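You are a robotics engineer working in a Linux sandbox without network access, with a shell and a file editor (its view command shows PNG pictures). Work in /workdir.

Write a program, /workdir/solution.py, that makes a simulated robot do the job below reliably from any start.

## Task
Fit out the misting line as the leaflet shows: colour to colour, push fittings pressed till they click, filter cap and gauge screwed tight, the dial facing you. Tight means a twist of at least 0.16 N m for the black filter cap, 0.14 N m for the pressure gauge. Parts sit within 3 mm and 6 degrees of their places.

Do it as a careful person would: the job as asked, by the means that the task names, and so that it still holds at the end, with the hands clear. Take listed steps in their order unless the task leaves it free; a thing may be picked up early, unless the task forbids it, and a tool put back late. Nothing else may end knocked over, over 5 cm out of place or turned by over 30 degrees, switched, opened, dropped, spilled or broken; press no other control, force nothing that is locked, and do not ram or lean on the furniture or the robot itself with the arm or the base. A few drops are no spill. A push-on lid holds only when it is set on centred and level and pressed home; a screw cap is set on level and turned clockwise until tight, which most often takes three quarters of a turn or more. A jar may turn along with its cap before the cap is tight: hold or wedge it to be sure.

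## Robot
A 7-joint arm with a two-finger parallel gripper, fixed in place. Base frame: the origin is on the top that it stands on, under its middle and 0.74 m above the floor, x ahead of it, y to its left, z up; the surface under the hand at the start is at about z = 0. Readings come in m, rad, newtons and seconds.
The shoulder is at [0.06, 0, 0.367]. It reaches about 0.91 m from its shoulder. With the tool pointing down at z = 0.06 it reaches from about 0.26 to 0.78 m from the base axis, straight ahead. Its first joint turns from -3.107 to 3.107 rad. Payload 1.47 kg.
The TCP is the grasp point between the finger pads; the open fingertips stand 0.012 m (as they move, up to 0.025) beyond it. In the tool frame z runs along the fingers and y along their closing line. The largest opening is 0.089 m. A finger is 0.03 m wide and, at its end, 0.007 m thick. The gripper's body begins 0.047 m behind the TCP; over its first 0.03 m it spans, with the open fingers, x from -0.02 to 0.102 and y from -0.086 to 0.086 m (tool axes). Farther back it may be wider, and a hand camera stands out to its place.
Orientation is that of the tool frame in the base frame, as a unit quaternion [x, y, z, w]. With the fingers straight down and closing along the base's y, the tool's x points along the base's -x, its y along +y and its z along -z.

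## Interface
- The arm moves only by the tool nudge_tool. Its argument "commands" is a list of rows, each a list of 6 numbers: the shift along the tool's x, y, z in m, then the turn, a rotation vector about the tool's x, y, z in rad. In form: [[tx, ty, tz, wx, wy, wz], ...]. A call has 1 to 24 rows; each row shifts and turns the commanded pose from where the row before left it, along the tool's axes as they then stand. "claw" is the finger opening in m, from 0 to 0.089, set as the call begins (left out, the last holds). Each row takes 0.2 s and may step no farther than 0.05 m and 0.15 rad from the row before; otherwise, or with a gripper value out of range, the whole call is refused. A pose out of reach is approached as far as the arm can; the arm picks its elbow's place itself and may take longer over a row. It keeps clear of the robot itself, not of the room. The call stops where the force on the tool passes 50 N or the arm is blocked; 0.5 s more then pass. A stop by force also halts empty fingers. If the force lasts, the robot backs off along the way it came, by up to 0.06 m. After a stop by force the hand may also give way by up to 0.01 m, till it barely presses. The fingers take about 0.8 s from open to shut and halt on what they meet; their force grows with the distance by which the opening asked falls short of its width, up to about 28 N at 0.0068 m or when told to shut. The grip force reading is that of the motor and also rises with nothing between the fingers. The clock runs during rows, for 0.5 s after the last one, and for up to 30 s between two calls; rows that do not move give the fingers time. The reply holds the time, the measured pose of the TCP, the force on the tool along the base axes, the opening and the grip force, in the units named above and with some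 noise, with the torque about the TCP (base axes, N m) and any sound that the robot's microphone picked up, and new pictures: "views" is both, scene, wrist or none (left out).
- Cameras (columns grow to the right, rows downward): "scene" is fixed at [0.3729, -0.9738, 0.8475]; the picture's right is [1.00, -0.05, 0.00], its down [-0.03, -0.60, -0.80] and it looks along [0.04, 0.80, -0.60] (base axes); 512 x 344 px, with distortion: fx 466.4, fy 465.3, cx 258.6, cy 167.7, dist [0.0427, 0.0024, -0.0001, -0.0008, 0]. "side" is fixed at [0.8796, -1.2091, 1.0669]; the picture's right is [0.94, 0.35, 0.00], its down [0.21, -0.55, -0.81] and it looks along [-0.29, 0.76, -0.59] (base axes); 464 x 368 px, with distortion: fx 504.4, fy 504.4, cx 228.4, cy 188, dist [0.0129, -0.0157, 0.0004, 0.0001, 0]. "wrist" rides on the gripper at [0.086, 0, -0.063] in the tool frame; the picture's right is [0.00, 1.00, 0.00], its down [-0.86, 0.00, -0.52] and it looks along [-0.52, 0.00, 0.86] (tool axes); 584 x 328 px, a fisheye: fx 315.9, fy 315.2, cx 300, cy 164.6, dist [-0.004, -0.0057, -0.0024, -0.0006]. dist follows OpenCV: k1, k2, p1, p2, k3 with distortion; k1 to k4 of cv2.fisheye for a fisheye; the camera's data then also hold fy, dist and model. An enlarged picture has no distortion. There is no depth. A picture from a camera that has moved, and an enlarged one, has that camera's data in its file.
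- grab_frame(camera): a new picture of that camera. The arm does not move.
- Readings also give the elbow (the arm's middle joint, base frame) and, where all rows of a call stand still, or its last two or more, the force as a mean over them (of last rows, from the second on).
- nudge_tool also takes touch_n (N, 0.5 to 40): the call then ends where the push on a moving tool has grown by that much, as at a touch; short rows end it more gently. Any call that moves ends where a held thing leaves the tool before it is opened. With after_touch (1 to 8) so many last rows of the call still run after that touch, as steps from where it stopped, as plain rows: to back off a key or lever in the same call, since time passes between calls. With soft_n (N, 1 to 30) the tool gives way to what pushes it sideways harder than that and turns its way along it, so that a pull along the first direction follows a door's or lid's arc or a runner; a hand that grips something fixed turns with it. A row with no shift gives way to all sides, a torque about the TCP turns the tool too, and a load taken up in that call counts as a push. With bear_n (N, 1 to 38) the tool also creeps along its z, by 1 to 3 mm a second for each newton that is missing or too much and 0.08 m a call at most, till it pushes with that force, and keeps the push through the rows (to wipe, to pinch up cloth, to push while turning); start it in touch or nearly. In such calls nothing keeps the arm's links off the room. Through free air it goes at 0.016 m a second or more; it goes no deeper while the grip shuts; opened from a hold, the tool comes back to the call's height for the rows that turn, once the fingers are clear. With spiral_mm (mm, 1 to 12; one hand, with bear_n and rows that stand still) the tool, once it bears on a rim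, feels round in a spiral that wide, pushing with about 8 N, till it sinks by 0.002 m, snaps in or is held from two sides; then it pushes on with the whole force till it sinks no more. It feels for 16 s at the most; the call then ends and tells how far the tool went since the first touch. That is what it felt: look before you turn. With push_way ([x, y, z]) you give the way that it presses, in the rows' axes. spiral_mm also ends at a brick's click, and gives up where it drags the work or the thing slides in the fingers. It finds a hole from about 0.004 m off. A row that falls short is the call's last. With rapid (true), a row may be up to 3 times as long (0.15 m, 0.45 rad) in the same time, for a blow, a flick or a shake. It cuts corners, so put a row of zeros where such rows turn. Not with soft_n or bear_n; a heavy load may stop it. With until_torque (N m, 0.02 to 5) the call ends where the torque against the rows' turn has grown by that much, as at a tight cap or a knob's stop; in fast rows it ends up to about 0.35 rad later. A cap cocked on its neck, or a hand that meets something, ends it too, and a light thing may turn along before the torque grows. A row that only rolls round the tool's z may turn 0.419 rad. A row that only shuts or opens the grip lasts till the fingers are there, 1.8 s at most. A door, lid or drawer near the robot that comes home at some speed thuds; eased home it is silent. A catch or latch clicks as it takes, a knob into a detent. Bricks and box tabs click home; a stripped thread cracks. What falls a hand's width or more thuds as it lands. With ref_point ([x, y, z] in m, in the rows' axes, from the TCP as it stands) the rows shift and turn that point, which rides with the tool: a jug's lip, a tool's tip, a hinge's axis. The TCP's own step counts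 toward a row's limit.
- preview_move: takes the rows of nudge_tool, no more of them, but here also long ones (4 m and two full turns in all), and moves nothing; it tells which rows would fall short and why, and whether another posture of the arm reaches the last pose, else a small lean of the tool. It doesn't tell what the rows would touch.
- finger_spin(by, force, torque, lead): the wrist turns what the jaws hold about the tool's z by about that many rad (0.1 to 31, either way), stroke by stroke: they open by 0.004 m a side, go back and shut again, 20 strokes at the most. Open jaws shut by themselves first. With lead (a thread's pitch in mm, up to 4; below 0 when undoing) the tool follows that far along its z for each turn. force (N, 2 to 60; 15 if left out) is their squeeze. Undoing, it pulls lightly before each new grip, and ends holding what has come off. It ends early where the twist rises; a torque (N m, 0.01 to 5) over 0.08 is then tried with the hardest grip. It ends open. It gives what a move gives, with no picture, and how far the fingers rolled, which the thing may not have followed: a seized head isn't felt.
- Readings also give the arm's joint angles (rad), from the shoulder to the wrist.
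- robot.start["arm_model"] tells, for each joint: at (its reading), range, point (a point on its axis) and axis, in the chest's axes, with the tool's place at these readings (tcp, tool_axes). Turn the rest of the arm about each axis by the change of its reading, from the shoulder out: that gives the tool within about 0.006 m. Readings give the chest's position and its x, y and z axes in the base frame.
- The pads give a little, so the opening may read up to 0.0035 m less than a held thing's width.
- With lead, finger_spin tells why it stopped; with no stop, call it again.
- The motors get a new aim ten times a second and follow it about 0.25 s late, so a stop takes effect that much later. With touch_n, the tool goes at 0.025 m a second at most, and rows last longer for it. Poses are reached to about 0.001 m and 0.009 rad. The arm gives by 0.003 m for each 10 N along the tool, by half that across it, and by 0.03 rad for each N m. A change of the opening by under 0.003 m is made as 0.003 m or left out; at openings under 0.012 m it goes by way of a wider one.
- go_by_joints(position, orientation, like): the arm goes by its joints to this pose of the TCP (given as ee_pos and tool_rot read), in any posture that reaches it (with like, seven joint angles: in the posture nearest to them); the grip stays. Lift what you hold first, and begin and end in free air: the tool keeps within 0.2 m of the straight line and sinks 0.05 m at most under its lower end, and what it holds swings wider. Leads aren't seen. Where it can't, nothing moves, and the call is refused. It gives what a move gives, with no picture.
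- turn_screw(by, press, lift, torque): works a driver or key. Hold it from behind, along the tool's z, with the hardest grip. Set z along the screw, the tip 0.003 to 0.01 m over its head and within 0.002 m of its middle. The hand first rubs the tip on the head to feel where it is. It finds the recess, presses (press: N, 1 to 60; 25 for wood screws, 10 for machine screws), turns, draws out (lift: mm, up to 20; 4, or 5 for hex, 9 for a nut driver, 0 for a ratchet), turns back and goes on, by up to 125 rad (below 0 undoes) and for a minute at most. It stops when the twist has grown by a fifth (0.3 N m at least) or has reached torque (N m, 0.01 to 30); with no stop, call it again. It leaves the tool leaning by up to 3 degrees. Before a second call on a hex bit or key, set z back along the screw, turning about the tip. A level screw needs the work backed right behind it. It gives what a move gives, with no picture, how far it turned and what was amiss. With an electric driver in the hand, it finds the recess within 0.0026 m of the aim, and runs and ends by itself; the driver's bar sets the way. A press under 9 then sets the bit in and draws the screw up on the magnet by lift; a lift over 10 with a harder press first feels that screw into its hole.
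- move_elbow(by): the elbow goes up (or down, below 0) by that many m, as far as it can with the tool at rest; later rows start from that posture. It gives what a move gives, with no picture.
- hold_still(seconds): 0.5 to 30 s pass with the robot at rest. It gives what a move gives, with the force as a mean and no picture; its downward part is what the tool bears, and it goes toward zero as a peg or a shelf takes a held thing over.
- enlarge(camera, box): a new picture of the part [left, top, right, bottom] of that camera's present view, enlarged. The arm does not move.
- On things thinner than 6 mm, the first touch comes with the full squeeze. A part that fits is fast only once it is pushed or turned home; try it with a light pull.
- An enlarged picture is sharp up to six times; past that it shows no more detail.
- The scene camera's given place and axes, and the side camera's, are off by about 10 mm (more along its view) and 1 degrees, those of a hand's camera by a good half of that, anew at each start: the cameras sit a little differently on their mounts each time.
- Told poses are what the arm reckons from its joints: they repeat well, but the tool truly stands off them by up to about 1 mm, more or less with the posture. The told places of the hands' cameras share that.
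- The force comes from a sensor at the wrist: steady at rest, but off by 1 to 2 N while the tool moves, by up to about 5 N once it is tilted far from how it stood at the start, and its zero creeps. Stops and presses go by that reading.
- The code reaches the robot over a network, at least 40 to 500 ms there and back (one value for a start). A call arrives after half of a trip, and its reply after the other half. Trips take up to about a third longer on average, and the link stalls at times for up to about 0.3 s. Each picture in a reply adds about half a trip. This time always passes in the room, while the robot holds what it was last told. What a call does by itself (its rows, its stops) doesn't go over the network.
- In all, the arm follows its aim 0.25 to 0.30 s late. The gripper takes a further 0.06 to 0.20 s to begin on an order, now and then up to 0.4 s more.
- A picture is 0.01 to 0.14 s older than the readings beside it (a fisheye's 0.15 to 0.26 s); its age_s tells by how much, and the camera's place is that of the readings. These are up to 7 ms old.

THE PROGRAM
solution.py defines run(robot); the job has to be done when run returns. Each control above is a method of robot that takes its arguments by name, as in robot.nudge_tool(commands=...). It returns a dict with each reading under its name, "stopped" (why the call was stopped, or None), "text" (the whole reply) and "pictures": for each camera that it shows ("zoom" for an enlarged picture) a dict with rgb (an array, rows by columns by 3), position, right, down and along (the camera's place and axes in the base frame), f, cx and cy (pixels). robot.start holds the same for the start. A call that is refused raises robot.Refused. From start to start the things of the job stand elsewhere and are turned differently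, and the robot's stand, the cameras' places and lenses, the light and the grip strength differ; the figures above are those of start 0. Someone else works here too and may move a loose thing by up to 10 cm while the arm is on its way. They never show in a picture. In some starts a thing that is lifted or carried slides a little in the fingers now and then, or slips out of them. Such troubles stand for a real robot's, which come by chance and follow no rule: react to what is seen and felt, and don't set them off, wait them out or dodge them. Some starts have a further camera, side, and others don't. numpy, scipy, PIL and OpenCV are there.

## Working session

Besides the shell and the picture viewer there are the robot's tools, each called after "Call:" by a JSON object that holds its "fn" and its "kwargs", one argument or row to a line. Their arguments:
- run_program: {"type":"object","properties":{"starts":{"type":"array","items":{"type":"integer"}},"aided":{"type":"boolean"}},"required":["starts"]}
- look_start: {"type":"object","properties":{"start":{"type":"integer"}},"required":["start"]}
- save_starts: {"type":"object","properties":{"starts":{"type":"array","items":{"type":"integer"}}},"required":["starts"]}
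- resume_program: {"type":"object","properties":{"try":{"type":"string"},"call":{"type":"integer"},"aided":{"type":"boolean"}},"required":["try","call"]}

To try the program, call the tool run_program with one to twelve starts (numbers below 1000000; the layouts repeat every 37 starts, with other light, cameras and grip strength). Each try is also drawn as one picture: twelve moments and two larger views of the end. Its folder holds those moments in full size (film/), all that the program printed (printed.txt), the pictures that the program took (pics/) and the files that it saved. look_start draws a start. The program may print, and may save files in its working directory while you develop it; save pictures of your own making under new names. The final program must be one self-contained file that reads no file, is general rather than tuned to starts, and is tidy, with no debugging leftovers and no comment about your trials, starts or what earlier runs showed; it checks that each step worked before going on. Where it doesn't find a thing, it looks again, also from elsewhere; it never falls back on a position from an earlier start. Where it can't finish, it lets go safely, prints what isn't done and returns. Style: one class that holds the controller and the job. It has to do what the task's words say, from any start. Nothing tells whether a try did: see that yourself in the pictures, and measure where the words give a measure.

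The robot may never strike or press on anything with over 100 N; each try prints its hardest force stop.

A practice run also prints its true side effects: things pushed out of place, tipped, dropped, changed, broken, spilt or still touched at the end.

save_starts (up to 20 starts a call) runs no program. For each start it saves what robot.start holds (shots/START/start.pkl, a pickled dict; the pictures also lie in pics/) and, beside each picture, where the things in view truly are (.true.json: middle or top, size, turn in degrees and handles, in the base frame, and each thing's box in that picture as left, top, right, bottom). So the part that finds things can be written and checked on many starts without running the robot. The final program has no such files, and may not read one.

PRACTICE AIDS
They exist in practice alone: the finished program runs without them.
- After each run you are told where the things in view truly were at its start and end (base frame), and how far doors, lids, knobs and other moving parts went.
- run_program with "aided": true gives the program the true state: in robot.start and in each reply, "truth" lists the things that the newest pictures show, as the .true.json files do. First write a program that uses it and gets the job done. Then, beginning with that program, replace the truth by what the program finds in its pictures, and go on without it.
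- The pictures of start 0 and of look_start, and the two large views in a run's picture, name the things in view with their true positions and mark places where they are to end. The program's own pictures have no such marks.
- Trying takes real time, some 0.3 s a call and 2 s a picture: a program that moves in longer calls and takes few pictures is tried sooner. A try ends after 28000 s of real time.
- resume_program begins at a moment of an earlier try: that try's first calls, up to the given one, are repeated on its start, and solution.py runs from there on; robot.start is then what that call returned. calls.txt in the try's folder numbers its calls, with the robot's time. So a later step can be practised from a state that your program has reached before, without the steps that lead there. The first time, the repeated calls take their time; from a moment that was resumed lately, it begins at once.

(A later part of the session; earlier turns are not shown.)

```bash
cd /workdir && cat devrun.py lv.py ed.py build.sh t18.py solution.py; nproc; free -g
```

```text
"""dev wrapper: logging, checkpoints"""
import sys,time,pickle,os,traceback,glob,json
sys.path.insert(0,'/workdir')
import core as C, numpy as np, cv2
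from viz import draw
np.set_printoptions(precision=4,suppress=True,linewidth=200)
NAMES={'filter screen':'screen','black filter cap':'cap','pressure gauge':'gauge','red tap knob':'knob','white bung':'bung'}
for c in C.COLOURS: NAMES.update({c+' riser':c+' riser',c+' check valve':c+' valve',c+' mist nozzle':c+' nozzle'})
LOG=open('log.txt','w',buffering=1)
T0=time.time()
def log(*a): print(*a,file=LOG)
SKIP=('stopped','text','clock','ee_pos','tool_rot','wrist_force','ft_torque','opening','gripper_force','joint angles','elbow',"joints allow a turn about the tool's z of",'chest position','chest axes','truth','pictures','arm_model','mean force')
class Proxy:
    def __init__(s,robot,n=0): s.r=robot; s.start=robot.start; s.Refused=robot.Refused; s.n=n; s.truth={}; s.real=0; s.last=robot.start
    def __getattr__(s,k):
        f=getattr(s.r,k)
        def call(**a):
            t=time.time()
            try: r=f(**a)
            except s.Refused as e: log('   REFUSED',k,e,np.array(a.get('like',0)).round(2)); raise
            s.real+=time.time()-t; s.n+=1
            for x in r.get('truth',[]) or []: s.truth[NAMES.get(x['name'],x['name'])]=x
            if k in('enlarge','grab_frame'): log('  #%d %s %s'%(s.n,k,a.get('box','')))
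            else:
                s.last=r
                o={q:v for q,v in a.items() if q not in('commands','position','orientation','like')}
                if 'like' in a: o['q']=r['joint angles']; o['dq']=float(abs(np.array(a['like'])-r['joint angles']).max().round(2))
                if 'commands' in a: o['sum']=(np.sum(a['commands'],0)*1000).round(1).tolist()
                log('  #%d t%.0f %s'%(s.n,r['clock'],k[:5]),o,(np.array(r['ee_pos'])*1000).round(1),'F',r.get('mean force',r['wrist_force']),r['ft_torque'],'op',r['opening'],r['stopped'] or '',{q:v for q,v in r.items() if q not in SKIP and not q.startswith('stop')} or '')
            return r
        return call
_best=C.best_fit
CUR=[None]; COUNT=[0]
def best_fit(shape,guesses,view,screens,*a,**k):
    f=_best(shape,guesses,view,screens,*a,**k); me=CUR[0]
    name=next((n for n,s in C.SHAPES.items() if s is shape),None) or '?'
    log('    fit',name,'m%.2f p%.2f s%.2f'%(f.merit,getattr(f,'paint',0),getattr(f,'support',0)),(f.frame[:3,3]*1000).round(1),f.frame[:3,2].round(3))
    if f.merit>0.4 or len(guesses)<15:
        COUNT[0]+=1
        cv2.imwrite('fit_%04d_%03d_%s.jpg'%(me.robot.n,COUNT[0],name.replace(' ','_')),draw(view,C.placed(shape,f.frame),screens))
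    return f
C.best_fit=best_fit
def traced(cls,names):
    for n in names:
        if not hasattr(cls,n): continue
        def mk(n,f):
            def g(s,*a,**k):
                t=time.time(); r0=s.robot.real
                log('>',n,*[x for x in a if isinstance(x,(str,float,int))])
                try: return f(s,*a,**k)
                except RuntimeError as e: log('!',n,e); raise
                finally:
                    d=time.time()-t
                    if d>3: log('<',n,'%.1fs (robot %.1fs)'%(d,s.robot.real-r0))
            return g
        setattr(cls,n,mk(n,getattr(cls,n)))
def save(f,tag):
    d={k:v for k,v in vars(f).items() if k not in('robot',)}
    pickle.dump((f.robot.n,d),open('ck_%s.pkl'%tag.replace(' ','_'),'wb')); log('CHECKPOINT',tag,f.robot.n)
def make(robot,ck=None):
    if ck is None: f=C.Fitter(Proxy(robot))
    else:
        n,d=pickle.load(open(ck,'rb')); f=C.Fitter.__new__(C.Fitter); vars(f).update(d); f.robot=Proxy(robot,n)
        if 'ee_pos' in robot.start: f.read(robot.start)
    CUR[0]=f; return f
def errors(f):
    out=[]
    for n,fr in f.places.items():
        if n in f.robot.truth:
            c=C.carry(fr,[0,0,C.length_of(n)/2]); out.append('%s %s'%(n,((c-f.robot.truth[n]['centre'])*1000).round(0).astype(int)))
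    return '; '.join(out)
def full(robot,ck=None,first=None):
    traced(C.Fitter,'survey calibrate search scan identify look_at travel route examine fetch pick put_down present inspect sight_base layovers set_in push press hover grip regrip face_dial screw_in fasten fit withdraw check_dial'.split())
    f=make(robot,ck); fit=C.Fitter.fit
    def fit2(s,name):
        if name=='screen': log('line',s.line[:3,3],np.degrees(C.bearing(s.line[:3,0])),'missing',[n for n in C.PARTS if n not in s.places],errors(s))
        if not ck or name!=first: save(s,name)
        ok=fit(s,name); log('RESULT',name,ok); return ok
    C.Fitter.fit=fit2
    try:
        if ck:
            left=list(C.PARTS); left=left[left.index(first):]
            while left and f.fit(left[0]): left.pop(0)
            f.withdraw()
        else: left=f.work()
        print('LEFT',left[:1])
    except Exception: log(traceback.format_exc()); print(traceback.format_exc()[-400:]); save(f,'crash')
    print('real %.0f robot %.0f calls %d'%(time.time()-T0,f.robot.real,f.robot.n))
"""compact log viewer: lv.py run start from_regex [n] [k-th hit] [after_regex] ; env T=1 keeps torques"""
import sys,re,os
L=open('/workdir/runs/%s_start%s/log.txt'%(sys.argv[1].zfill(3),sys.argv[2])).read().split('\n')
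j=[i for i,l in enumerate(L) if re.search(sys.argv[6],l)][0] if len(sys.argv)>6 else 0
hits=[i for i,l in enumerate(L) if i>=j and re.search(sys.argv[3],l)]
n=int(sys.argv[4]) if len(sys.argv)>4 else 40; k=int(sys.argv[5]) if len(sys.argv)>5 else 0
i=hits[k]; rng=L[i:i+4*n] if n>0 else L[max(0,i+4*n):i+1]
out=[]
for l in rng:
    if re.match(r'(> (route|travel|scan|inspect)|<)',l) or 'grab_frame' in l or 'enlarge' in l: continue
    l=re.sub(r"'push_way': \[.*?\], ","",l); l=re.sub(r"stopped in row (\d+): (.{0,34}).*?(\{|$)",lambda m:"STOP "+('' if 'changed by' in m[2] else m[2])+m[3],l)
    if not os.environ.get('T'): l=re.sub(r"(F \[.*?\]) \[.*?\]",r"\1",l)
    l=re.sub(r"'sum': \[(.*?)\]",lambda m:'['+','.join('%g'%round(float(x),1 if k<3 else 0) for k,x in enumerate(m[1].split(','))).replace('-0,','0,')+']',l)
    l=re.sub(r"op 0\.0(\d\d)(\d?)",r"op\1.\2",l); l=re.sub(r"(\d\.\d\d)\d+",r"\1",l)
    l=re.sub(r" t\d+ nudge"," n",l); l=re.sub(r" t\d+ go_by.*?\}"," J",l); l=l.replace("'","").replace(", ",",").replace("  "," ").replace("0,0,0,0,0,0","still").replace(",0,0,0]","]").replace(",0,0,-0]","]").replace('touch_n: ','t')
    out.append(l.strip()[:170])
print('\n'.join(out[:n] if n>0 else out[n:]))
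G='src/g_fitter.py'
def sub(old,new,path=G):
    s=open(path).read(); assert s.count(old)==1,(path,s.count(old),old); open(path,'w').write(s.replace(old,new))
def between(a,b,new,path=G):
    s=open(path).read(); i=s.index(a); j=s.index(b,i) if b else len(s); open(path,'w').write(s[:i]+new+s[j:])
#!/bin/bash
cd /workdir; python3 - <<'P'
import glob
open('core.py','w').write(''.join(open(f).read() for f in sorted(glob.glob('src/[a-z]_*.py'))).rstrip()+'\n')
P
import sys,pickle,time; import numpy as np
import core as C; from core import *
np.set_printoptions(precision=3,suppress=True,linewidth=160)
n,d=pickle.load(open(sys.argv[1],'rb')); name=sys.argv[2]
f=Fitter.__new__(Fitter); vars(f).update(d)
L=inverse(f.line)@f.places[name]; print('in line frame',L[:3,3]*1000,L[:3,2])
for o,fr in f.places.items():
    if o!=name and np.linalg.norm(fr[:2,3]-f.places[name][:2,3])<0.09: print('  near',o,(inverse(f.line)@fr)[:3,3]*1000)
gs=grasps_of(name); t=time.time()
src=f.bench_table(name,gs,twins(name,f.places[name])); tgt=f.line_table(name,gs)
fam={}
for g,gr in enumerate(gs):
    e=fam.setdefault(gr.family,[0,0,np.inf,np.inf]); e[0]+=1
    if np.isfinite(src.bounds[g].min()): e[1]+=1; e[2]=min(e[2],src.best(g)[0]+gr.cost)
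    e[3]=min(e[3],tgt.bounds[g].min())
for k in sorted(fam): 
    if fam[k][1]: print(k//24,np.degrees(PITCHES[k%24]).round(),np.round(fam[k],1))
print(time.time()-t)
poses=twins(name,f.places[name]); obs=f.things(name)+STAND
rows=[]
for g,gr in enumerate(gs):
    for p in np.flatnonzero(np.isfinite(src.bounds[g])):
        fr=src.frames[g,p]; frames=np.array([shift(0,0,h)@fr for h in (0,0.008,0.02,0.035)])
        sup=min(hand_gaps(frames[:1],o,BENCH,2*MM)[0] for o in (gr.opening,gr.width))
        gap=hand_gaps(frames,gr.opening,obs); own=hand_gaps(frames[1:],gr.opening,placed(SHAPES[name],poses[p][0]),2*MM).min()
        pts,mar=hand_points(round(gr.opening/MM)); dd=distance(obs,carry(frames[gap.argmin()],pts),0.02)-mar
        rows.append((min(gap.min(),sup),gr.family//24,sup,gap,own,(inverse(f.line)@fr)[:3,2],(inverse(f.line)@fr)[:3,0],pts[dd.argmin()],carry(inverse(f.line)@frames[gap.argmin()],pts[dd.argmin()])))
rows.sort(key=lambda r:-r[0])
for r in rows[:14]: print(r[1],'sup %.1f'%(r[2]*1000),(r[3]*1000).round(1),'own %.1f'%(r[4]*1000),'z',r[5].round(1),'x',r[6].round(1),(r[7]*1000).round(),(r[8]*1000).round())
import sys; sys.path.insert(0,'/workdir')
from devrun import *
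def run(robot): full(robot)
2
               total        used        free      shared  buff/cache   available
Mem:               3           0           3           0           0           3
Swap:              0           0           0
```

```bash
cd /workdir && for s in 0 1 2 3 4 5 6 7; do echo "== $s"; grep -E "^(RESULT|CHECKPOINT)" runs/025_start$s/log.txt | tr '\n' ';' | sed 's/CHECKPOINT/CK/g; s/RESULT//g'; echo; tail -n 12 runs/025_start$s/printed.txt | cut -c1-150 | sort | uniq -c; done; ls runs | tail -12; du -sh runs
```

```text
== 0
CK screen 65; screen True;CK cap 142; cap True;CK gauge 250; gauge True;CK knob 407; knob True;CK bung 479; bung False;
      1 LEFT ['bung']
      8 bung: it doesn't go in
      1 real 1376 robot 1152 calls 753
== 1
CK screen 72; screen True;CK cap 119; cap True;CK gauge 291; gauge True;CK knob 430; knob True;CK bung 494; bung False;
      1 LEFT ['bung']
      8 bung: it doesn't go in
      1 real 1516 robot 1303 calls 805
== 2
CK screen 76; screen True;CK cap 132; cap True;CK gauge 254; gauge True;CK knob 379; knob True;CK bung 443; bung True;CK blue riser 717; blue riser True;CK yellow riser 771; yellow riser True;CK green riser 829; green riser True;CK blue valve 889; blue valve True;CK yellow valve 961; yellow valve True;CK green valve 1029; green valve True;CK blue nozzle 1092; blue nozzle False;
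      1 LEFT ['blue nozzle']
      4 blue nozzle: it doesn't go in
      4 blue nozzle: no place to put the blue nozzle down
      2 bung: it doesn't go in
      1 real 1893 robot 1689 calls 1228
== 3
CK screen 74; screen True;CK cap 123; cap True;CK gauge 231; gauge True;CK knob 367; knob True;CK bung 424; bung False;
      1 LEFT ['bung']
      8 bung: it doesn't go in
      1 real 1417 robot 1241 calls 720
== 4
CK screen 71; screen True;CK cap 148; cap True;CK gauge 260; gauge True;CK knob 395; knob True;CK bung 449; bung True;CK blue riser 511; blue riser True;CK yellow riser 568; yellow riser True;CK green riser 631; green riser True;CK blue valve 692; blue valve True;CK yellow valve 754; yellow valve True;CK green valve 819; green valve True;CK blue nozzle 885; blue nozzle False;
      1 LEFT ['blue nozzle']
      8 blue nozzle: no way to take hold of the blue nozzle
      1 real 1509 robot 1250 calls 886
== 5
CK screen 67; screen True;CK cap 172; cap True;CK gauge 306; gauge True;CK knob 440; knob True;CK bung 499; bung True;CK blue riser 586; blue riser True;CK yellow riser 639; yellow riser True;CK green riser 692; green riser True;CK blue valve 745; blue valve True;CK yellow valve 814; yellow valve True;CK green valve 884; green valve True;CK blue nozzle 946; blue nozzle False;
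      1 LEFT ['blue nozzle']
      4 blue nozzle: it doesn't go in
      4 blue nozzle: no place to put the blue nozzle down
      1 real 1746 robot 1533 calls 1086
== 6
CK screen 67; screen True;CK cap 121; cap True;CK gauge 224; gauge True;CK knob 390; knob True;CK bung 448; bung True;CK blue riser 506; blue riser True;CK yellow riser 565; yellow riser True;CK green riser 629; green riser True;CK blue valve 685; blue valve True;CK yellow valve 754; yellow valve True;CK green valve 821; green valve True;CK blue nozzle 895; blue nozzle False;
      1 LEFT ['blue nozzle']
      8 blue nozzle: it doesn't go in
      1 real 2138 robot 1904 calls 1191
== 7
CK screen 83; screen True;CK cap 135; cap True;CK gauge 245; gauge False;
      1 LEFT ['gauge']
      3 gauge: it is not where it was
      4 gauge: no way to take hold of the gauge
      1 gauge: there is no room round the gauge
      1 real 756 robot 502 calls 356
024_start0
024_start1
024_start2
024_start3
025_start0
025_start1
025_start2
025_start3
025_start4
025_start5
025_start6
025_start7
1.7G	runs
```

```bash
cd /workdir && python3 lv.py 25 0 '> set_in blue nozzle' 75
```

```text
Traceback (most recent call last):
  File "/workdir/lv.py", line 7, in <module>
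    i=hits[k]; rng=L[i:i+4*n] if n>0 else L[max(0,i+4*n):i+1]
      ~~~~^^^
IndexError: list index out of range
```

```bash
cd /workdir && python3 lv.py 25 6 '> set_in blue nozzle' 62; echo; python3 lv.py 25 0 '> push' 22 0 '> set_in bung'
```

```text
> set_in blue nozzle
> present blue nozzle
#912 n {[-0.2,0.6,-120]} [ 505.5 -192.6 178.2] F [0.2,0.1,0.0] op18.
#913 J [353.1 -66.8 265.8] F [0.1,-0.1,0.0] op17.5
#914 J [363.4 -12. 262.1] F [-0.2,-0.4,0.4] op17.5
#915 J [385.3 -10.7 269.4] F [-0.4,-0.3,-0.1] op17.5
#916 n {[80.3,-0.1,-0.5]} [384.6 -11.2 188. ] F [-0.3,-0.4,0.3] op17.5
> sight_base blue nozzle
#917 n {[0,23.1,9.5]} [374.1 11.9 189.2] F [-0.3,-0.4,0.1] op17.5
fit blue valve m0.82 p0.62 s0.97 [398.  2. 116.5] [0. 0. 1.]
#919 n {[1.2,-46.9,0.8]} [409.2 -21. 187.4] F [-0.4,-0.6,0.1] op17.5
fit blue valve m0.85 p0.64 s1.00 [397.7  2.3 116.5] [0. 0. 1.]
#921 n {t5,[0.2,24.1,-11]} [384. -11.8 187.9] F [-0.6,-0.4,-0.1] op17.5
fit blue nozzle m0.65 p0.36 s0.86 [396.7  0.8 172.2] [0.01 0.00 1.  ]
#923 n {t5,[7.7,-0.1,1.3]} [384.6 -10.9 180.3] F [-0.4,-0.4,0.1] op17.5
fit blue nozzle m0.65 p0.35 s0.89 [397.3  1.6 164.3] [0.01 0.00 1.  ]
#925 n {t5,[4,-0.4,0.4]} [385.3 -10.5 175.6] F [-0.3,-0.3,0.3] op17.5
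#926 n {t5,[2.3,-0.1,-0.4]} [385.6 -11.6 173.6] F [-0.4,-0.1,0.7] op17.5
#927 n {t5,[2.8,0.9,0.2]} [384.6 -10.3 170.9] F [-0.4,-0.4,0.5] op17.5
> push 7 0.01
#928 n {[still]} [384.5 -10.4 170.9] F [-0.34,-0.27,0.46] op17.5
#929 n {t2,[13.6,0,0]} [384.8 -10.4 168. ] F [-0.2,-0.2,1.1] op17.5 STOP
#930 n {[1,0,0]} [384.8 -10.3 167.6] F [-0.13,-0.25,2.74] op17.5
#931 n {[1,0,0]} [384.9 -10.5 167.4] F [-0.28,-0.27,3.49] op17.5
#932 n {[1,0,0]} [385. -10.5 166.6] F [-0.38,-0.27,5.47] op17.5
#933 n {[1,0,0]} [384.8 -10.3 166.2] F [-0.2,-0.38,8.49] op17.5
#934 n {[-2.2,0,0]} [384.9 -10.2 166.7] F [0.1,-0.13,3.04] op17.5
#935 n {bear_n: 9,spiral_mm: 2,[still]} [384.6 -10.3 164.3] F [1.06,-0.48,7.88] op17.5 {the tool went since the first touch: [-0.00,0.00,-0.00]}
#936 n {[-24,-0.1,0.1]} [383.1 -10.3 186.1] F [0.0,-0.5,-0.2] op17.5
! set_in it doesnt go in
> set_in blue nozzle
> present blue nozzle
#937 n {[-8still]} [382.9 -10.3 266.1] F [-0.1,-0.5,0.0] op17.5
#938 J [385.7 -10.1 269.6] F [-0.3,-0.1,-0.3] op17.5
#939 n {[80.8,0,-1.5]} [385.4 -10.6 188.2] F [-0.6,-0.4,0.0] op17.5
> sight_base blue nozzle
#940 n {[0.1,23.1,9.5]} [375.1 11.9 188.1] F [-0.4,-0.4,-0.1] op17.5
fit blue valve m0.81 p0.60 s0.97 [397.9  2.1 116.5] [0. 0. 1.]
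#942 n {[-0.1,-46.3,1]} [408.8 -19.9 188.8] F [-0.8,-0.2,-0.3] op17.5
fit blue valve m0.85 p0.65 s1.00 [397.8  2.3 116.4] [0. 0. 1.]
#944 n {t5,[1.6,23.1,-10.5]} [385.2 -11.2 186.7] F [-0.2,-0.5,-0.1] op17.5
fit blue nozzle m0.65 p0.37 s0.85 [398.2  1.8 171.2] [-0.00 -0.00 1.  ]
#946 n {t5,[6.6,0.3,0.1]} [385.1 -10.4 180.2] F [-0.2,-0.4,0.1] op17.5
fit blue nozzle m0.63 p0.33 s0.85 [398.  2.3 164.7] [-0.00 -0.00 1.  ]
#948 n {t5,[4.1,-0.3,-0.4]} [385.5 -11.4 176.3] F [-0.2,-0.3,0.0] op17.5
#949 n {t5,[3.2,0.7,0]} [385. -10.3 173.2] F [-0.2,-0.1,0.0] op17.5
#950 n {t5,[2.6,-0.5,-0.4]} [385. -10.9 170.7] F [-0.3,-0.6,0.0] op17.5
> push 7 0.01
#951 n {[still]} [384.9 -10.9 170.7] F [-0.42,-0.54,-0.03] op17.5
#952 n {t2,[13.6,0,-0.1]} [385.2 -10.9 167.8] F [-0.5,-0.6,1.3] op17.5 STOP
#953 n {[1,0,0]} [385.3 -10.8 167.5] F [-0.56,-0.65,2.83] op17.5
#954 n {[1,0,0]} [385.4 -10.8 167.3] F [-0.7,-0.75,3.48] op17.5
#955 n {[1,0,0]} [385.2 -10.8 166.3] F [-0.99,-0.86,5.01] op17.5
#956 n {[1,0,-0.1]} [384.8 -10.9 166.1] F [-0.12,-0.54,6.37] op17.5
#957 n {[1,0,0]} [385. -10.7 165.7] F [-0.47,-0.85,9.65] op17.5
#958 n {[-2.7,0,0]} [384.9 -10.8 166. ] F [0.04,-0.29,4.21] op17.5
#959 n {bear_n: 9,spiral_mm: 2,[still]} [386. -10.9 164.3] F [-1.21,-0.82,7.74] op17.5 {the tool went since the first touch: [0.00,-0.00,-0.00]}
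#960 n {[-24,-0.1,0.3]} [386.2 -11. 186.1] F [-0.1,-0.4,-0.2] op17.5
! set_in it doesnt go in
> set_in blue nozzle
> layovers blue nozzle
> put_down

> push 7 0.01
#508 n {[still]} [ 512.3 -110.7 105.5] F [0.2,-0.44,0.16] op22.1
#509 n {t2,[0,-0.1,16.1]} [ 512.3 -110.8 102.9] F [-0.1,-0.4,0.3] op22.1 STOP
#510 n {[0,0,1]} [ 512.4 -110.8 103. ] F [-1.23,-0.08,2.84] op22.1
#511 n {[-0.1,0,1]} [ 512.4 -110.8 103. ] F [-2.26,0.16,5.09] op22.1
#512 n {[-0.3,0,1]} [ 512.2 -110.8 102.9] F [-1.94,0.22,6.13] op22.1
#513 n {[-0.2,0,1]} [ 512.2 -110.8 102.8] F [-2.79,0.51,8.51] op22.1
#514 n {[-0.5,0,-2.3]} [ 512.2 -110.8 102.8] F [-0.62,-0.03,3.93] op22.1
#515 n {bear_n: 9,spiral_mm: 2,[still]} [ 511.1 -110.5  97.2] F [-1.32,0.27,7.82] op22.1 {the tool went since the first touch: [-0.00,0.00,-0.00]}
#516 n {[0.3,0.2,-27]} [ 509. -108.5 119. ] F [0.0,-0.5,0.1] op22.1
! set_in it doesnt go in
> set_in bung
> present bung
#517 n {[-0.2,0,-80]} [ 508.6 -108.8 199.3] F [0.1,-0.5,-0.1] op22.1
#518 J [ 512.1 -110.4 204.1] F [-0.1,-0.3,-0.1] op22.1
#519 n {[0.2,0.3,80.1]} [ 512.3 -111.6 123.8] F [0.1,-0.3,0.0] op22.1
> sight_base bung
#520 n {[3.2,-24.8,0]} [521.7 -87.8 124. ] F [0.3,-0.4,-0.2] op22.1
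fit grey port m0.80 p0.66 s0.88 [ 511.3 -110.5  0.1] [0. 0. 1.]
#522 n {[-6.1,50.2,0.2]} [ 502.7 -135.3 124.2] F [0.1,-0.2,0.0] op22.1
fit grey port m0.80 p0.66 s0.87 [ 511.3 -110.8  0.3] [0. 0. 1.]
#524 n {t5,[2,-26,2.4]} [ 511.7 -111.  121.4] F [0.1,-0.6,0.0] op22.1
```

```bash
cd /workdir && for s in 2 3 4; do echo "== $s"; T=1 python3 lv.py 25 $s '> face_dial' 44 | sed 's/op[0-9.]*//' | cut -c1-130; done
```

```text
== 2
> face_dial
#314 n {t8,[0,0,-5]} [ 233.1 -115.  121.5] F [-0.1,0.0,-0.3] [0.01,-0.02,-0.01]  STOP
#315 n {until_torque: 0.2,[0,0,0,0,0,-300]} [ 233.2 -115.2 121.5] F [0.4,0.04,-0.04] [0.01,0.05,-0.01] 
#316 n {t8,[0,0,-5]} [ 233.4 -115.  126.5] F [0.4,0.1,-0.7] [-0.01,0.06,-0.02] 
#317 n {[0,0,0,0,0,-752]} [ 233.2 -114.7 127. ] F [0.32,-0.16,-0.92] [0.03,0.05,-0.03] 
> push 4 0.01
#318 n {[still]} [ 233.1 -114.8 126.8] F [0.44,-0.14,-0.92] [0.05,0.04,-0.03] 
#319 n {t2,[0,-0.1,12]} [ 233.2 -114.6 121.7] F [0.4,0.0,0.1] [0.0,0.02,-0.03]  STOP
#320 n {[0,0,1]} [ 233.2 -114.6 121.7] F [-0.2,0.32,3.6] [0.01,0.02,-0.01] 
#321 n {[-0.1,0.1,-1.3]} [ 232.9 -114.6 122.3] F [0.7,-0.09,-2.5] [-0.02,0.01,-0.02] 
#322 n {until_torque: 0.1,[0,0,0.4,0,0,2000]} [ 233.2 -115.  121.3] F [2.02,-0.13,-5.39] [0.0,0.06,-0.05] 
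#323 n {until_torque: 0.1,[0,0,0.4,0,0,2000]} [ 233. -115.  120.9] F [2.42,-0.03,-5.23] [-0.02,0.05,-0.04] 
#324 n {until_torque: 0.1,[0,0,0.2,0,0,717]} [ 233. -114.9 120.8] F [1.06,-0.07,-4.26] [-0.01,0.02,-0.02] 
> regrip gauge -2.9
#325 n {claw: 0.06,[still]} [ 232.8 -114.9 121.6] F [0.6,0.18,-0.97] [-0.05,0.06,-0.01] 
#326 n {[0,0,0,0,0,-4712]} [ 233.3 -115.  122.2] F [0.5,0.0,-0.2] [0.0,0.06,-0.03] 
> grip gauge
#327 n {t6,[0.1,0.5,1.5]} [ 232.3 -114.6 120.8] F [0.4,0.1,-0.1] [-0.01,0.04,-0.02] 
#328 n {t6,[0.3,-0.2,0.1]} [ 233.1 -115.1 120.7] F [0.5,0.0,-0.1] [0.0,0.07,-0.02] 
#329 n {claw: 0.0,[still]} [ 233. -115.1 120.8] F [0.45,0.22,0.03] [-0.02,0.06,-0.02] 
#330 n {until_torque: 0.1,[0,0,0.4,0,0,2000]} [ 232.8 -114.8 120.2] F [0.54,0.09,1.42] [0.02,0.11,-0.05] 
#331 n {until_torque: 0.1,[0,0,0.4,0,0,2000]} [ 233.2 -114.7 119.8] F [3.94,2.61,-0.22] [0.05,-0.02,-0.03] 
#332 n {until_torque: 0.1,[0,0,0.1,0,0,699]} [ 233.2 -114.9 119.7] F [3.87,3.63,-0.32] [-0.02,0.11,-0.03] 
#333 n {until_torque: 0.1,[0,0,0,0,0,128]} [ 233.3 -114.9 119.3] F [2.44,2.66,-0.16] [0.21,-0.11,-0.02] 
> regrip gauge -2.9
#334 n {claw: 0.06,[still]} [ 232.6 -115.2 119.9] F [1.18,1.1,-0.98] [-0.03,0.06,-0.02] 
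#335 n {[0,0,0,0,0,-4712]} [ 232.8 -115.  120.9] F [0.2,-0.2,-0.2] [0.04,0.0,-0.03] 
> grip gauge
#336 n {t6,[0.1,0,0.6]} [ 232.7 -115.  120.1] F [0.4,0.1,-0.1] [0.01,0.04,-0.02] 
#337 n {claw: 0.0,[still]} [ 233.2 -115.1 120. ] F [1.11,-0.06,-0.12] [0.0,0.0,-0.03] 
#338 n {until_torque: 0.1,[0,0,0.4,0,0,2000]} [ 233. -114.8 119.6] F [1.14,-0.61,0.08] [0.09,0.02,-0.05] 
#339 n {until_torque: 0.1,[0,0,0.4,0,0,2000]} [ 233.2 -114.9 119.2] F [3.41,2.48,-0.26] [0.12,-0.16,-0.01] 
#340 n {until_torque: 0.1,[0,0,0.1,0,0,624]} [ 233.2 -115.1 119.1] F [2.84,3.07,-0.35] [0.08,-0.18,-0.01] 
> regrip gauge -2.9
#341 n {claw: 0.06,[still]} [ 232.8 -115.4 119.7] F [0.6,0.3,-0.81] [-0.01,0.03,-0.01] 
#342 n {[0,0,0,0,0,-4712]} [ 232.7 -115.  120.2] F [0.4,-0.1,-0.4] [0.03,0.05,-0.02] 
> grip gauge
#343 n {t6,[0.1,-0.1,1.5]} [ 233.2 -115.1 118.8] F [0.6,0.0,-0.2] [0.01,0.07,-0.01] 
#344 n {claw: 0.0,[still]} [ 233.3 -115.1 119. ] F [0.68,0.02,0.13] [0.01,0.07,-0.01] 
#345 n {until_torque: 0.1,[0,0,0.4,0,0,2000]} [ 233.1 -114.8 118.4] F [-0.32,-0.09,1.72] [-0.15,0.13,0.04] 
#346 n {until_torque: 0.1,[0,0,0.4,0,0,2000]} [ 233.3 -114.7 117.8] F [2.9,3.06,-0.08] [0.14,-0.08,0.0] 
#347 n {until_torque: 0.1,[0,0,0.1,0,0,649]} [ 233.4 -114.9 117.6] F [2.53,3.06,-0.03] [0.01,0.05,-0.16]  STOP the torque grew by 
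> regrip gauge -2.9
#348 n {claw: 0.06,[still]} [ 233.4 -114.9 117.6] F [0.66,0.32,-0.11] [0.02,0.06,-0.01] 
== 3
> face_dial
#295 n {t8,[0,0,-5]} [ 283.7 -115.3 121.1] F [-0.6,0.5,-0.4] [-0.09,-0.11,-0.01]  STOP
#296 n {until_torque: 0.2,[0,0,0,0,0,-300]} [ 283.8 -115.2 121.1] F [-0.82,0.46,-0.28] [-0.07,-0.12,0.0] 
#297 n {t8,[0,0,-5]} [ 283.5 -114.9 126. ] F [-0.7,0.5,-1.1] [-0.09,-0.12,0.0] 
#298 n {[0,0,0,0,0,-2000]} [ 283.4 -114.7 126. ] F [-1.35,2.78,-0.75] [0.04,-0.08,-0.01] 
> push 4 0.01
#299 n {[still]} [ 283.4 -114.7 126. ] F [-1.27,2.82,-0.77] [0.05,-0.09,-0.01] 
#300 n {t2,[-0.1,0,12]} [ 283.4 -114.5 123.1] F [-1.3,1.7,-1.3] [0.01,-0.07,-0.01]  STOP
#301 n {[-0.1,0,1]} [ 283.6 -114.6 122.7] F [-2.18,2.99,-0.9] [0.01,-0.08,-0.01] 
#302 n {[0,-0.1,1]} [ 283.4 -114.7 121.5] F [-1.53,4.09,-0.69] [0.04,-0.09,0.0] 
#303 n {[0.1,0,1]} [ 283.5 -114.6 121.4] F [-3.55,3.83,3.13] [0.01,-0.01,-0.01] 
#304 n {[0.1,-0.2,1]} [ 283.4 -114.6 121.4] F [-2.23,4.93,5.17] [0.0,-0.05,0.0] 
#305 n {[0.3,-0.2,-1.7]} [ 283.4 -114.5 121.4] F [-1.26,1.66,-0.6] [-0.04,-0.08,0.0] 
#306 n {t8,[0,0,-5]} [ 283. -114.4 126.1] F [-0.4,1.0,-1.3] [-0.09,-0.11,-0.01] 
#307 n {[0,0,0,0,0,-57]} [ 283. -114.4 125.8] F [-0.75,0.71,-1.22] [-0.08,-0.12,0.01] 
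> push 4 0.01
#308 n {[still]} [ 283. -114.4 125.8] F [-0.75,0.58,-1.24] [-0.09,-0.13,0.0] 
#309 n {t2,[0,0,12]} [ 283.2 -114.4 121.2] F [-0.5,0.6,-0.4] [-0.09,-0.13,0.0]  STOP
#310 n {[0,0,1]} [ 283.3 -114.4 121.2] F [-1.62,1.08,2.88] [-0.08,-0.09,0.0] 
#311 n {[0.1,-0.1,-1.2]} [ 283.2 -114.4 121.2] F [-0.73,0.47,-0.24] [-0.07,-0.12,0.01] 
#312 n {until_torque: 0.1,[0,0,0.4,0,0,2000]} [ 283.4 -114.8 120.9] F [1.04,-2.06,-4.93] [-0.1,-0.06,0.03] 
#313 n {until_torque: 0.1,[0,0,0.4,0,0,2000]} [ 282.6 -115.  120.5] F [-1.99,-2.26,-3.81] [-0.1,-0.09,0.03] 
#314 n {until_torque: 0.1,[0,0,0.2,0,0,1057]} [ 282.5 -114.6 120.4] F [0.18,0.41,-4.24] [-0.07,-0.09,-0.01] 
> regrip gauge -2.9
#315 n {claw: 0.06,[still]} [ 283.1 -114.9 121.4] F [-0.47,0.49,-1.05] [-0.07,-0.1,0.0] 
#316 n {[0,0,0,0,0,-4712]} [ 283.5 -115.  121.2] F [-0.6,0.5,-0.3] [-0.09,-0.11,0.0] 
> grip gauge
#317 n {t6,[-0.2,0,0.7]} [ 283.4 -115.  121.2] F [-0.5,0.5,-0.4] [-0.08,-0.08,0.01] 
#318 n {t6,[-0.1,0,0.7]} [ 283.3 -115.  120.3] F [-0.8,0.4,-0.5] [-0.06,-0.13,0.0] 
#319 n {claw: 0.0,[still]} [ 283. -114.9 120.4] F [-0.82,0.4,-0.07] [-0.07,-0.11,0.0] 
#320 n {until_torque: 0.1,[0,0,0.4,0,0,2000]} [ 282.9 -114.5 120. ] F [-0.36,0.7,-0.35] [-0.05,-0.06,0.0] 
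#321 n {until_torque: 0.1,[0,0,0.4,0,0,2000]} [ 283.3 -114.9 119.6] F [1.96,3.49,-0.47] [-0.05,-0.11,0.03] 
#322 n {until_torque: 0.1,[0,0,0.2,0,0,736]} [ 283.3 -115.1 119.5] F [0.37,-0.27,-0.4] [-0.1,-0.09,-0.02] 
> regrip gauge -2.9
#323 n {claw: 0.06,[still]} [ 283.3 -114.8 120.3] F [-0.46,0.37,-1.25] [-0.05,-0.11,0.0] 
#324 n {[0,0,0,0,0,-4712]} [ 282.7 -114.9 119.8] F [-0.6,0.4,-0.7] [-0.07,-0.1,0.0] 
> grip gauge
#325 n {t6,[-0.1,0.4,0.5]} [ 282.7 -114.9 119.8] F [-0.6,0.4,-0.5] [-0.06,-0.1,0.0] 
#326 n {t6,[-0.1,0.4,0.5]} [ 283.4 -116.2 118.7] F [-0.8,0.5,-0.5] [-0.08,-0.12,0.0] 
#327 n {t6,[0.4,-0.2,-0.1]} [ 283.3 -116.1 118.7] F [-0.6,0.5,-0.5] [-0.09,-0.1,0.0] 
#328 n {claw: 0.0,[still]} [ 283.1 -115.3 119.1] F [-2.02,0.09,0.67] [-0.08,-0.09,-0.03] 
#329 n {until_torque: 0.1,[0,0,0.4,0,0,2000]} [ 282.8 -114.5 119. ] F [-3.12,2.85,0.58] [-0.05,-0.15,0.03] 
#330 n {until_torque: 0.1,[0,0,0.4,0,0,2000]} [ 283.5 -114.7 118.4] F [-0.49,0.32,-0.66] [-0.09,-0.19,-0.03] 
#331 n {until_torque: 0.1,[0,0,0.1,0,0,703]} [ 283.6 -115.1 118.3] F [0.13,-0.37,-2.17] [-0.24,-0.27,0.0] 
== 4
> face_dial
#325 n {t8,[0,0,-5]} [352.9 -22.4 122.2] F [0.4,0.4,-0.1] [-0.06,0.06,0.0]  STOP
#326 n {until_torque: 0.2,[0,0,0,0,0,-300]} [352.8 -22.3 122.2] F [0.4,-0.05,-0.1] [-0.03,0.04,0.0] 
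#327 n {t8,[0,0,-5]} [352.8 -22.3 127.1] F [0.4,0.1,-0.9] [-0.02,0.05,0.01] 
#328 n {[0,0,0,0,0,-492]} [352.8 -22.2 127.4] F [0.11,0.13,-0.77] [0.0,0.03,0.0] 
> push 4 0.01
#329 n {[still]} [352.9 -22.2 127.4] F [0.08,0.03,-0.79] [0.02,-0.01,0.0] 
#330 n {t2,[0.1,0,12]} [352.7 -21.9 122.1] F [0.2,-0.1,-0.3] [0.03,0.05,0.03]  STOP
#331 n {[0,0,1]} [352.7 -21.9 122.1] F [-0.96,-0.13,2.8] [0.01,0.11,0.03] 
#332 n {[-0.1,-0.1,1]} [352.7 -21.9 122.1] F [-2.07,-0.09,5.52] [0.01,0.12,0.03] 
#333 n {[-0.2,-0.2,-1.8]} [352.7 -21.8 122.1] F [0.19,-0.21,0.08] [0.02,0.05,0.02] 
#334 n {until_torque: 0.1,[0,0,0.4,0,0,2000]} [352.3 -22.8 121.9] F [0.06,-3.87,-0.28] [-0.07,0.04,0.03] 
#335 n {until_torque: 0.1,[0,0,0.4,0,0,1774]} [351.7 -22.5 121.7] F [-2.32,-0.65,-2.56] [-0.05,0.0,0.04] 
> regrip gauge -2.9
#336 n {claw: 0.06,[still]} [352.5 -22.6 122.4] F [-0.32,0.07,-0.71] [-0.03,0.05,0.01] 
#337 n {[0,0,0,0,0,-4712]} [351.7 -22.4 122. ] F [0.5,0.2,-0.4] [-0.03,0.07,0.01] 
> grip gauge
#338 n {t6,[0,0.4,0.2]} [352.8 -22.4 121.9] F [0.2,0.0,-0.3] [0.0,0.02,0.01] 
#339 n {claw: 0.0,[still]} [352.3 -22.5 121.7] F [-0.45,-0.27,-0.03] [-0.01,0.09,0.01] 
#340 n {until_torque: 0.1,[0,0,0.4,0,0,2000]} [351.7 -22.4 121.3] F [-2.31,-0.2,-0.15] [-0.03,-0.04,0.03] 
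#341 n {until_torque: 0.1,[0,0,0.4,0,0,2000]} [352.5 -22.1 121. ] F [0.26,0.47,-0.63] [-0.07,-0.21,-0.02] 
#342 n {until_torque: 0.1,[0,0,0.2,0,0,738]} [352.5 -22.3 120.9] F [0.96,-3.13,-1.41] [-0.06,0.07,0.04] 
> regrip gauge -2.9
#343 n {claw: 0.06,[still]} [352.9 -21.7 121.9] F [0.27,-0.38,-1.22] [-0.04,0.03,0.01] 
#344 n {[0,0,0,0,0,-4712]} [353.1 -21.9 121.7] F [0.2,0.1,-0.3] [-0.01,0.02,0.0] 
> grip gauge
#345 n {t6,[-0.2,-0.3,0.5]} [353.1 -21.9 121.7] F [0.1,0.2,-0.3] [-0.02,0.01,0.01] 
#346 n {t6,[-0.2,-0.3,0.5]} [351.9 -22.1 121.4] F [0.0,0.4,-0.4] [-0.05,0.0,0.01] 
#347 n {t6,[-0.2,0.3,0.4]} [352. -22.1 120.6] F [0.1,0.0,-0.4] [0.01,0.02,0.01] 
#348 n {claw: 0.0,[still]} [352.2 -22. 120.6] F [0.3,0.67,-0.12] [0.0,0.0,0.01] 
#349 n {until_torque: 0.1,[0,0,0.4,0,0,2000]} [352.4 -22.4 120.2] F [0.13,-1.28,-0.14] [0.27,-0.02,0.0] 
#350 n {until_torque: 0.1,[0,0,0.4,0,0,2000]} [352.1 -22.6 119.7] F [-0.04,-0.01,-0.13] [0.0,-0.23,-0.01] 
#351 n {until_torque: 0.1,[0,0,0.1,0,0,696]} [352. -22.5 119.6] F [-2.59,-0.56,-0.24] [-0.01,-0.02,0.03] 
> regrip gauge -2.9
#352 n {claw: 0.06,[still]} [353.1 -22.6 120.5] F [-0.23,-0.06,-0.95] [-0.01,0.04,0.0] 
#353 n {[0,0,0,0,0,-4712]} [352.9 -22.3 120.5] F [0.1,0.1,-0.1] [-0.01,0.02,0.0] 
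> grip gauge
#354 n {t6,[0,-0.2,0.4]} [352.8 -22.3 120.4] F [0.1,0.3,-0.1] [-0.05,0.02,0.0] 
#355 n {t6,[0,-0.1,0.4]} [352.9 -22.1 119.5] F [0.0,0.2,-0.3] [-0.03,0.01,-0.01] 
#356 n {claw: 0.0,[still]} [352.4 -22.3 119.4] F [0.25,0.16,-0.12] [-0.04,0.06,-0.01] 
#357 n {until_torque: 0.1,[0,0,0.4,0,0,2000]} [352. -22.4 118.8] F [1.0,0.02,-0.43] [-0.06,0.04,0.0] 
#358 n {until_torque: 0.1,[0,0,0.4,0,0,2000]} [352.4 -22.4 118.5] F [1.71,0.17,-1.9] [-0.04,0.05,0.0] 
#359 n {until_torque: 0.1,[0,0,0.1,0,0,708]} [352.5 -22.5 118.3] F [1.9,-0.08,-4.66] [-0.03,-0.01,0.0] 
> regrip gauge -2.9
```

```bash
cd /workdir && ls *.py *.pkl shots 2>/dev/null | tr '\n' ' '; echo; cat t15.py; echo ------; cat t17.py; echo -----; cat t11.py; echo ----; cat dev.py viz.py
```

```text
bun.py cal0.pkl cal1.pkl cal2.pkl core.py dev.py devrun.py dv.py ed.py ex.py hi.py k0.py lv.py mont.py sc0.pkl solution.py t1.py t10.py t11.py t12.py t13.py t14.py t15.py t16.py t17.py t18.py t2.py t3.py t4.py t5.py t6.py t7.py t8.py t9.py tr.py viz.py  shots: 0 1 10 11 12 13 14 15 16 17 18 19 2 20 21 22 23 24 25 26 27 28 29 3 30 31 32 33 34 35 36 37 38 4 5 6 7 8 9 
from dv import *
import time,sys,types
n,d=pickle.load(open(sys.argv[1],'rb')); f=C.Fitter.__new__(C.Fitter); vars(f).update(d)
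for name in C.PARTS:
    if name not in f.places: continue
    t=time.time(); G=C.grasps_of(name); t1=time.time()
    a=f.bench_table(name,G,C.twins(name,f.places[name])); t2=time.time()
    b=f.line_table(name,G); t3=time.time()
    c,g=C.cheapest(G,a,b); t4=time.time()
    print(name,len(G),'t %.1f %.1f %.1f %.1f'%(t1-t,t2-t1,t3-t2,t4-t3),'cost %.2f'%c,end=' ')
    if g is not None:
        pa,pb=a.best(g),b.best(g); print('g %.2f w%.0f o%.0f'%(G[g].cost,G[g].width*1e3,G[g].opening*1e3),(G[g].frame[:3,3]*1e3).round(0),'pick %.2f tilt %.0f camup %.1f'%(pa[0],np.degrees(np.arccos(-a.frames[g,pa[1],2,2])),a.frames[g,pa[1],2,0]),'place %.2f tilt %.0f camup %.1f'%(pb[0],np.degrees(np.arccos(-b.frames[g,pb[1],2,2])),b.frames[g,pb[1],2,0]))
    else:
        t=time.time(); P=f.layovers(name,b); print([round(c,1) for _,c in P],C.cheapest(G,a,f.bench_table(name,G,P)),time.time()-t)
    f.places[name]=f.seat(name)@C.turn(np.pi/2*C.UP); f.fitted.append(name)
------
import sys,pickle,glob; import numpy as np, cv2
import core as C; from core import *; from dev import loadcam
np.set_printoptions(precision=3,suppress=True,linewidth=160)
st=pickle.load(open('shots/2/start.pkl','rb'))
class R: start=st; Refused=KeyError
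f=Fitter(R)
views=[]
for p in sorted(glob.glob('runs/024_start2/pics/*wrist.png'))[1:]:
    v=f.view_of(loadcam(p[:-4])); v.hidden=covered(v,v.hand); views.append(v)
b=white_balance([v.rgb for v in views])
for v in views: v.balance=b
line=find_line(views); f.leaflet,f.unseen=find_leaflet(views,line),slab(0.12); f.note_line(line)
print(line[:3,3],np.degrees(bearing(line[:3,0])),f.leaflet[:3,3],np.degrees(bearing(f.leaflet[:3,0])))
f.joints=np.array([-0.178, -0.834, -0.387, 2.51, -0.471, 0.918, 0.368]); f.tool=tool_frames(f.joints)[0]
def travel(frame,joints):
    print('to',frame[:3,3],joints); last=f.overhead(frame,joints)[1]; print(last)
    th=f.things()+f.unseen
    print(f.gaps(np.array([f.joints,last]),th), arm_gaps(np.array([f.joints,last]),th))
    print(f.gaps(np.linspace(f.joints,last,12),th))
    print(f.route(f.joints,last,0)); raise SystemExit
f.travel=travel
f.calibrate()
-----
from dv import *
from hi import high
import time,sys
ims=[]
for s in map(int,sys.argv[1:]):
    H=high(s);W=[p for n,p in H if n=='wide'];bal=C.white_balance([w['rgb'].astype(float) for w in W]);T=tr.truth(s)
    out=[]
    for n,p in H:
        if n not in NAMES: continue
        v=C.make_view(p,np.eye(4),bal); name=NAMES[n]; c=np.array(T[n]['centre'])+[.004,-.005,0]
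        res=[]
        for cand,P in C.PARTS.items():
            if P.paint!=C.PARTS[name].paint: continue
            G=C.rest_poses(cand,0)
            pix=C.project(v,c)
            G=[C.shift(C.on_level(v,pix,m[2])-m)@g for g in G for m in [C.carry(g,C.middle_of(cand))]]
            f=C.best_fit(C.SHAPES[cand],G,v,[],0.025,C.slack_of(cand)); res.append((f.merit,cand,f))
        res.sort(key=lambda r:-r[0]); f=res[0][2]
        out.append('%s%s %.2f/%.2f z%.0f'%('' if res[0][1]==name else 'BAD ',name[:1]+name[-4:],res[0][0],res[1][0] if len(res)>1 else 0,f.frame[2,2]))
    print(s,'; '.join(out))
----
import numpy as np, cv2, json, pickle
from scipy.spatial.transform import Rotation as Ro
np.set_printoptions(precision=4,suppress=True,linewidth=160)
Z=np.array([0,0,1.])
def unit(v): v=np.asarray(v,float); return v/np.linalg.norm(v)
def rv(v): return Ro.from_rotvec(v).as_matrix()
def loadcam(f):
    c=json.load(open(f+'.json')); c={k:(np.array(v) if isinstance(v,list) else v) for k,v in c.items()}
    c['rgb']=cv2.imread(f+'.png')[:,:,::-1]; return c
def camR(c): return np.array([c['right'],c['down'],c['along']]).T
def proj(c,X):
    X=np.atleast_2d(X); p=(X-c['position'])@camR(c); x=p[:,:2]/p[:,2:]
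    if c.get('model')=='fisheye':
        r=np.linalg.norm(x,axis=1,keepdims=True)+1e-12;t=np.arctan(r);k=c['dist'];x=x/r*t*(1+k[0]*t**2+k[1]*t**4+k[2]*t**6+k[3]*t**8)
    elif c.get('model')=='radial':
        r2=(x**2).sum(1,keepdims=True);k=c['dist'];x=x*(1+k[0]*r2+k[1]*r2**2)
    return x*[c['f'],c.get('fy',c['f'])]+[c['cx'],c['cy']]
def ray(c,uv):
    uv=np.atleast_2d(np.asarray(uv,float));x=(uv-[c['cx'],c['cy']])/[c['f'],c.get('fy',c['f'])]
    if c.get('model')=='fisheye':
        r=np.linalg.norm(x,axis=1,keepdims=True)+1e-12;t=r.copy();k=c['dist']
        for _ in range(6): t=r/(1+k[0]*t**2+k[1]*t**4+k[2]*t**6+k[3]*t**8)
        x=x/r*np.tan(t)
    elif c.get('model')=='radial':
        x0=x.copy();k=c['dist']
        for _ in range(6): r2=(x**2).sum(1,keepdims=True);x=x0/(1+k[0]*r2+k[1]*r2**2)
    d=np.c_[x,np.ones(len(x))]@camR(c).T
    return d/np.linalg.norm(d,axis=1,keepdims=True)
def onz(c,uv,z):
    d=ray(c,uv);return c['position']+d*((z-c['position'][2])/d[:,2:])
def tri(obs):
    A=np.zeros((3,3));b=np.zeros(3)
    for c,uv in obs:
        d=ray(c,uv)[0];M=np.eye(3)-np.outer(d,d);A+=M;b+=M@c['position']
    return np.linalg.solve(A,b)
def down(yaw):
    "tool down, camera side (tool x) toward yaw"
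    x=np.array([np.cos(yaw),np.sin(yaw),0]);z=-Z;return np.array([x,np.cross(z,x),z]).T
def frame(z,xhint):
    z=unit(z);x=unit(xhint-z*(z@xhint));return np.array([x,np.cross(z,x),z]).T
class B:
    def __init__(s,robot):
        s.r=robot; s.last=robot.start; s.upd(robot.start)
    def upd(s,r):
        if 'ee_pos' in r:
            s.last=r; s.p=np.array(r['ee_pos']); s.R=Ro.from_quat(r['tool_rot']).as_matrix()
        return r
    def show(s,tag=''):
        r=s.last; print(tag,'t',r['clock'],'p',r['ee_pos'],'F',r['wrist_force'],'T',r['ft_torque'],'op',r['opening'],'g',r['gripper_force'],'stop',r['stopped'],{k:v for k,v in r.items() if k not in('stopped','text','clock','ee_pos','tool_rot','wrist_force','ft_torque','opening','gripper_force','joint angles','elbow',"joints allow a turn about the tool's z of",'chest position','chest axes','truth','pictures','arm_model')})
    def rows(s,p,R,step=0.04,turn=0.14,n=None):
        w=Ro.from_matrix(s.R.T@R).as_rotvec();d=np.asarray(p)-s.p
        n=n or int(max(1,np.ceil(np.linalg.norm(d)/step),np.ceil(np.linalg.norm(w)/turn)))
        return [list((s.R@rv(w*i/n)).T@d/n)+list(w/n) for i in range(n)]
    def go(s,p,R=None,step=0.04,still=0,**k):
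        R=s.R if R is None else R
        rows=s.rows(p,R,step)+[[0]*6]*still
        for i in range(0,len(rows),24):
            r=s.upd(s.r.nudge_tool(commands=[[float(v) for v in x] for x in rows[i:i+24]],**k))
            if r['stopped']: break
        return r
    def grip(s,w,**k): return s.upd(s.r.nudge_tool(commands=[[0]*6],claw=w,**k))
    def joints(s,p,R,like=None):
        k={} if like is None else dict(like=[float(v) for v in like])
        return s.upd(s.r.go_by_joints(position=[float(v) for v in p],orientation=[float(v) for v in Ro.from_matrix(R).as_quat()],**k))
    def wcam(s):
        c=dict(s.r.start['pictures']['wrist']) if 'wrist' in s.r.start.get('pictures',{}) else dict(f=315.9,fy=315.2,cx=300,cy=164.6,dist=[-0.004,-0.0057,-0.0024,-0.0006],model='fisheye')
        c['position']=s.p+s.R@[0.0852,0,-0.063];c['right']=s.R@[0,1,0];c['down']=s.R@[-.8556,0,-.5177];c['along']=s.R@[-.5177,0,.8556];return c
    def zoom(s,X,half,cam='wrist'):
        c=s.wcam() if cam=='wrist' else s.cams[cam]
        u=proj(c,X)[0];h=half*c['f']/np.linalg.norm(X-c['position'])
        W,H=(584,328) if cam=='wrist' else c['rgb'].shape[1::-1]
        box=[max(0,u[0]-h),max(0,u[1]-h),min(W,u[0]+h),min(H,u[1]+h)]
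        return s.r.enlarge(camera=cam,box=[int(round(v)) for v in box])['pictures']['zoom']
    def viewpose(s,X,dist,az,tilt,off=0.15):
        "camera at dist from X, standing toward azimuth az, tilt from the vertical; X is off rad above the picture's middle"
        e=np.array([np.cos(az)*np.sin(tilt),np.sin(az)*np.sin(tilt),np.cos(tilt)])
        R=down(az)@rv([0,-(tilt+off-0.544),0])
        return X+dist*e-R@[0.0852,0,-0.063],R

PT=np.array([[.06,0,.367],[.06,0,.367],[.06,0,.66],[.1125,0,.66],[.035,0,1.0025],[.035,0,1.0025],[-.041,0,1.0995],[-.041,0,1.2493]])
AX=np.array([[0,0,1.],[0,1,0],[0,0,1],[0,1,0],[0,0,1],[0,1,0],[0,0,1]])
LIM=np.array([[-3.05433, 3.05433], [-2.02458, 2.05949], [-3.05433, 3.05433], [-0.05236, 3.15905], [-3.05433, 3.05433], [-1.65806, 3.10669], [-3.05433, 3.05433]])
def fk(q):
    q=np.atleast_2d(q);n=len(q);R=np.tile(np.eye(3),(n,1,1));p=np.tile(PT[0],(n,1));P=[];A=[]
    for j in range(7):
        P.append(p);A.append(R@AX[j]);R=R@Ro.from_rotvec(q[:,j:j+1]*AX[j]).as_matrix();p=p+R@(PT[j+1]-PT[j])
    return p,R*[-1,-1,1],np.stack(P,1),np.stack(A,1)
def ik(p,R,q,it=60,pull=0.1):
    q=np.array(q,float);mid=np.array([0,0,0,1.6,0,1.2,0]);w=np.array([.1,.1,1,0,.3,0,.1])
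    for i in range(it):
        t,Q,P,A=fk(q);e=np.c_[p-t,0.3*Ro.from_matrix(R@Q.transpose(0,2,1)).as_rotvec()]
        J=np.concatenate([np.cross(A,t[:,None]-P),0.3*A],2).transpose(0,2,1)
        g=(pull*w*(mid-q)+np.maximum(LIM[:,0]+.35-q,0)*.5-np.maximum(q-LIM[:,1]+.35,0)*.5)*(i<it-8)
        e2=e-(J@g[...,None])[...,0]
        d=g+(J.transpose(0,2,1)@np.linalg.solve(J@J.transpose(0,2,1)+1e-4*np.eye(6),e2[...,None]))[...,0]
        q=np.clip(q+d*np.minimum(1,.5/np.abs(d).max(1,keepdims=True).clip(1e-9)),LIM[:,0]+.05,LIM[:,1]-.05)
    return q,np.linalg.norm(e,axis=1)
def best_q(p,R,q0=None):
    a=np.arctan2(p[1],p[0]-.06)
    S=np.array([[a-q3*.7,0,q3,1.8,q5,1.2,q7] for q3 in(-.8,0,.8) for q5 in (-1.2,0,1.2) for q7 in(-2,0,2)])
    q,e=ik(p,R,S);el=fk(q)[2][:,3,2]
    c=(e>1e-3)*100-5*el+(np.maximum(LIM[:,0]+.35-q,0)+np.maximum(q-LIM[:,1]+.35,0)).sum(1)*5+.3*abs(q[:,2])+.2*abs(q[:,4])
    if q0 is not None: c=c+.05*abs(q-q0).sum(1)
    i=c.argmin();return q[i] if e[i]<1e-3 else None
def jgo(s,p,R):
    q=best_q(p,R,np.array(s.last['joint angles']))
    if q is None: print('no ik',p); return False
    try: s.joints(p,R,q)
    except s.r.Refused as e: print('refused',e,q); return False
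    print('jgo',q,np.array(s.last['joint angles'])-q,s.p-p,s.last['clock']); return True
B.jgo=jgo
import core as C, numpy as np, cv2
from dev import loadcam
from mont import mont
np.set_printoptions(precision=4,suppress=True,linewidth=160)
def draw(view,solids,screens=(),im=None,col=(255,0,255)):
    if im is None: im=np.ascontiguousarray(view.rgb[:,:,::-1].clip(0,255).astype(np.uint8))
    p,t=C.outline(solids,view.frame[:3,3],screens)
    if len(p):
        u,n=C.edge_normals(view,p,t); d=n[:,::-1]*[1,-1]*2
        for a,b in zip(u,d):
            if abs(a).max()<3000: cv2.line(im,tuple(((a-b)*16).astype(int).tolist()),tuple(((a+b)*16).astype(int).tolist()),col,1,cv2.LINE_AA,4)
    return im
```

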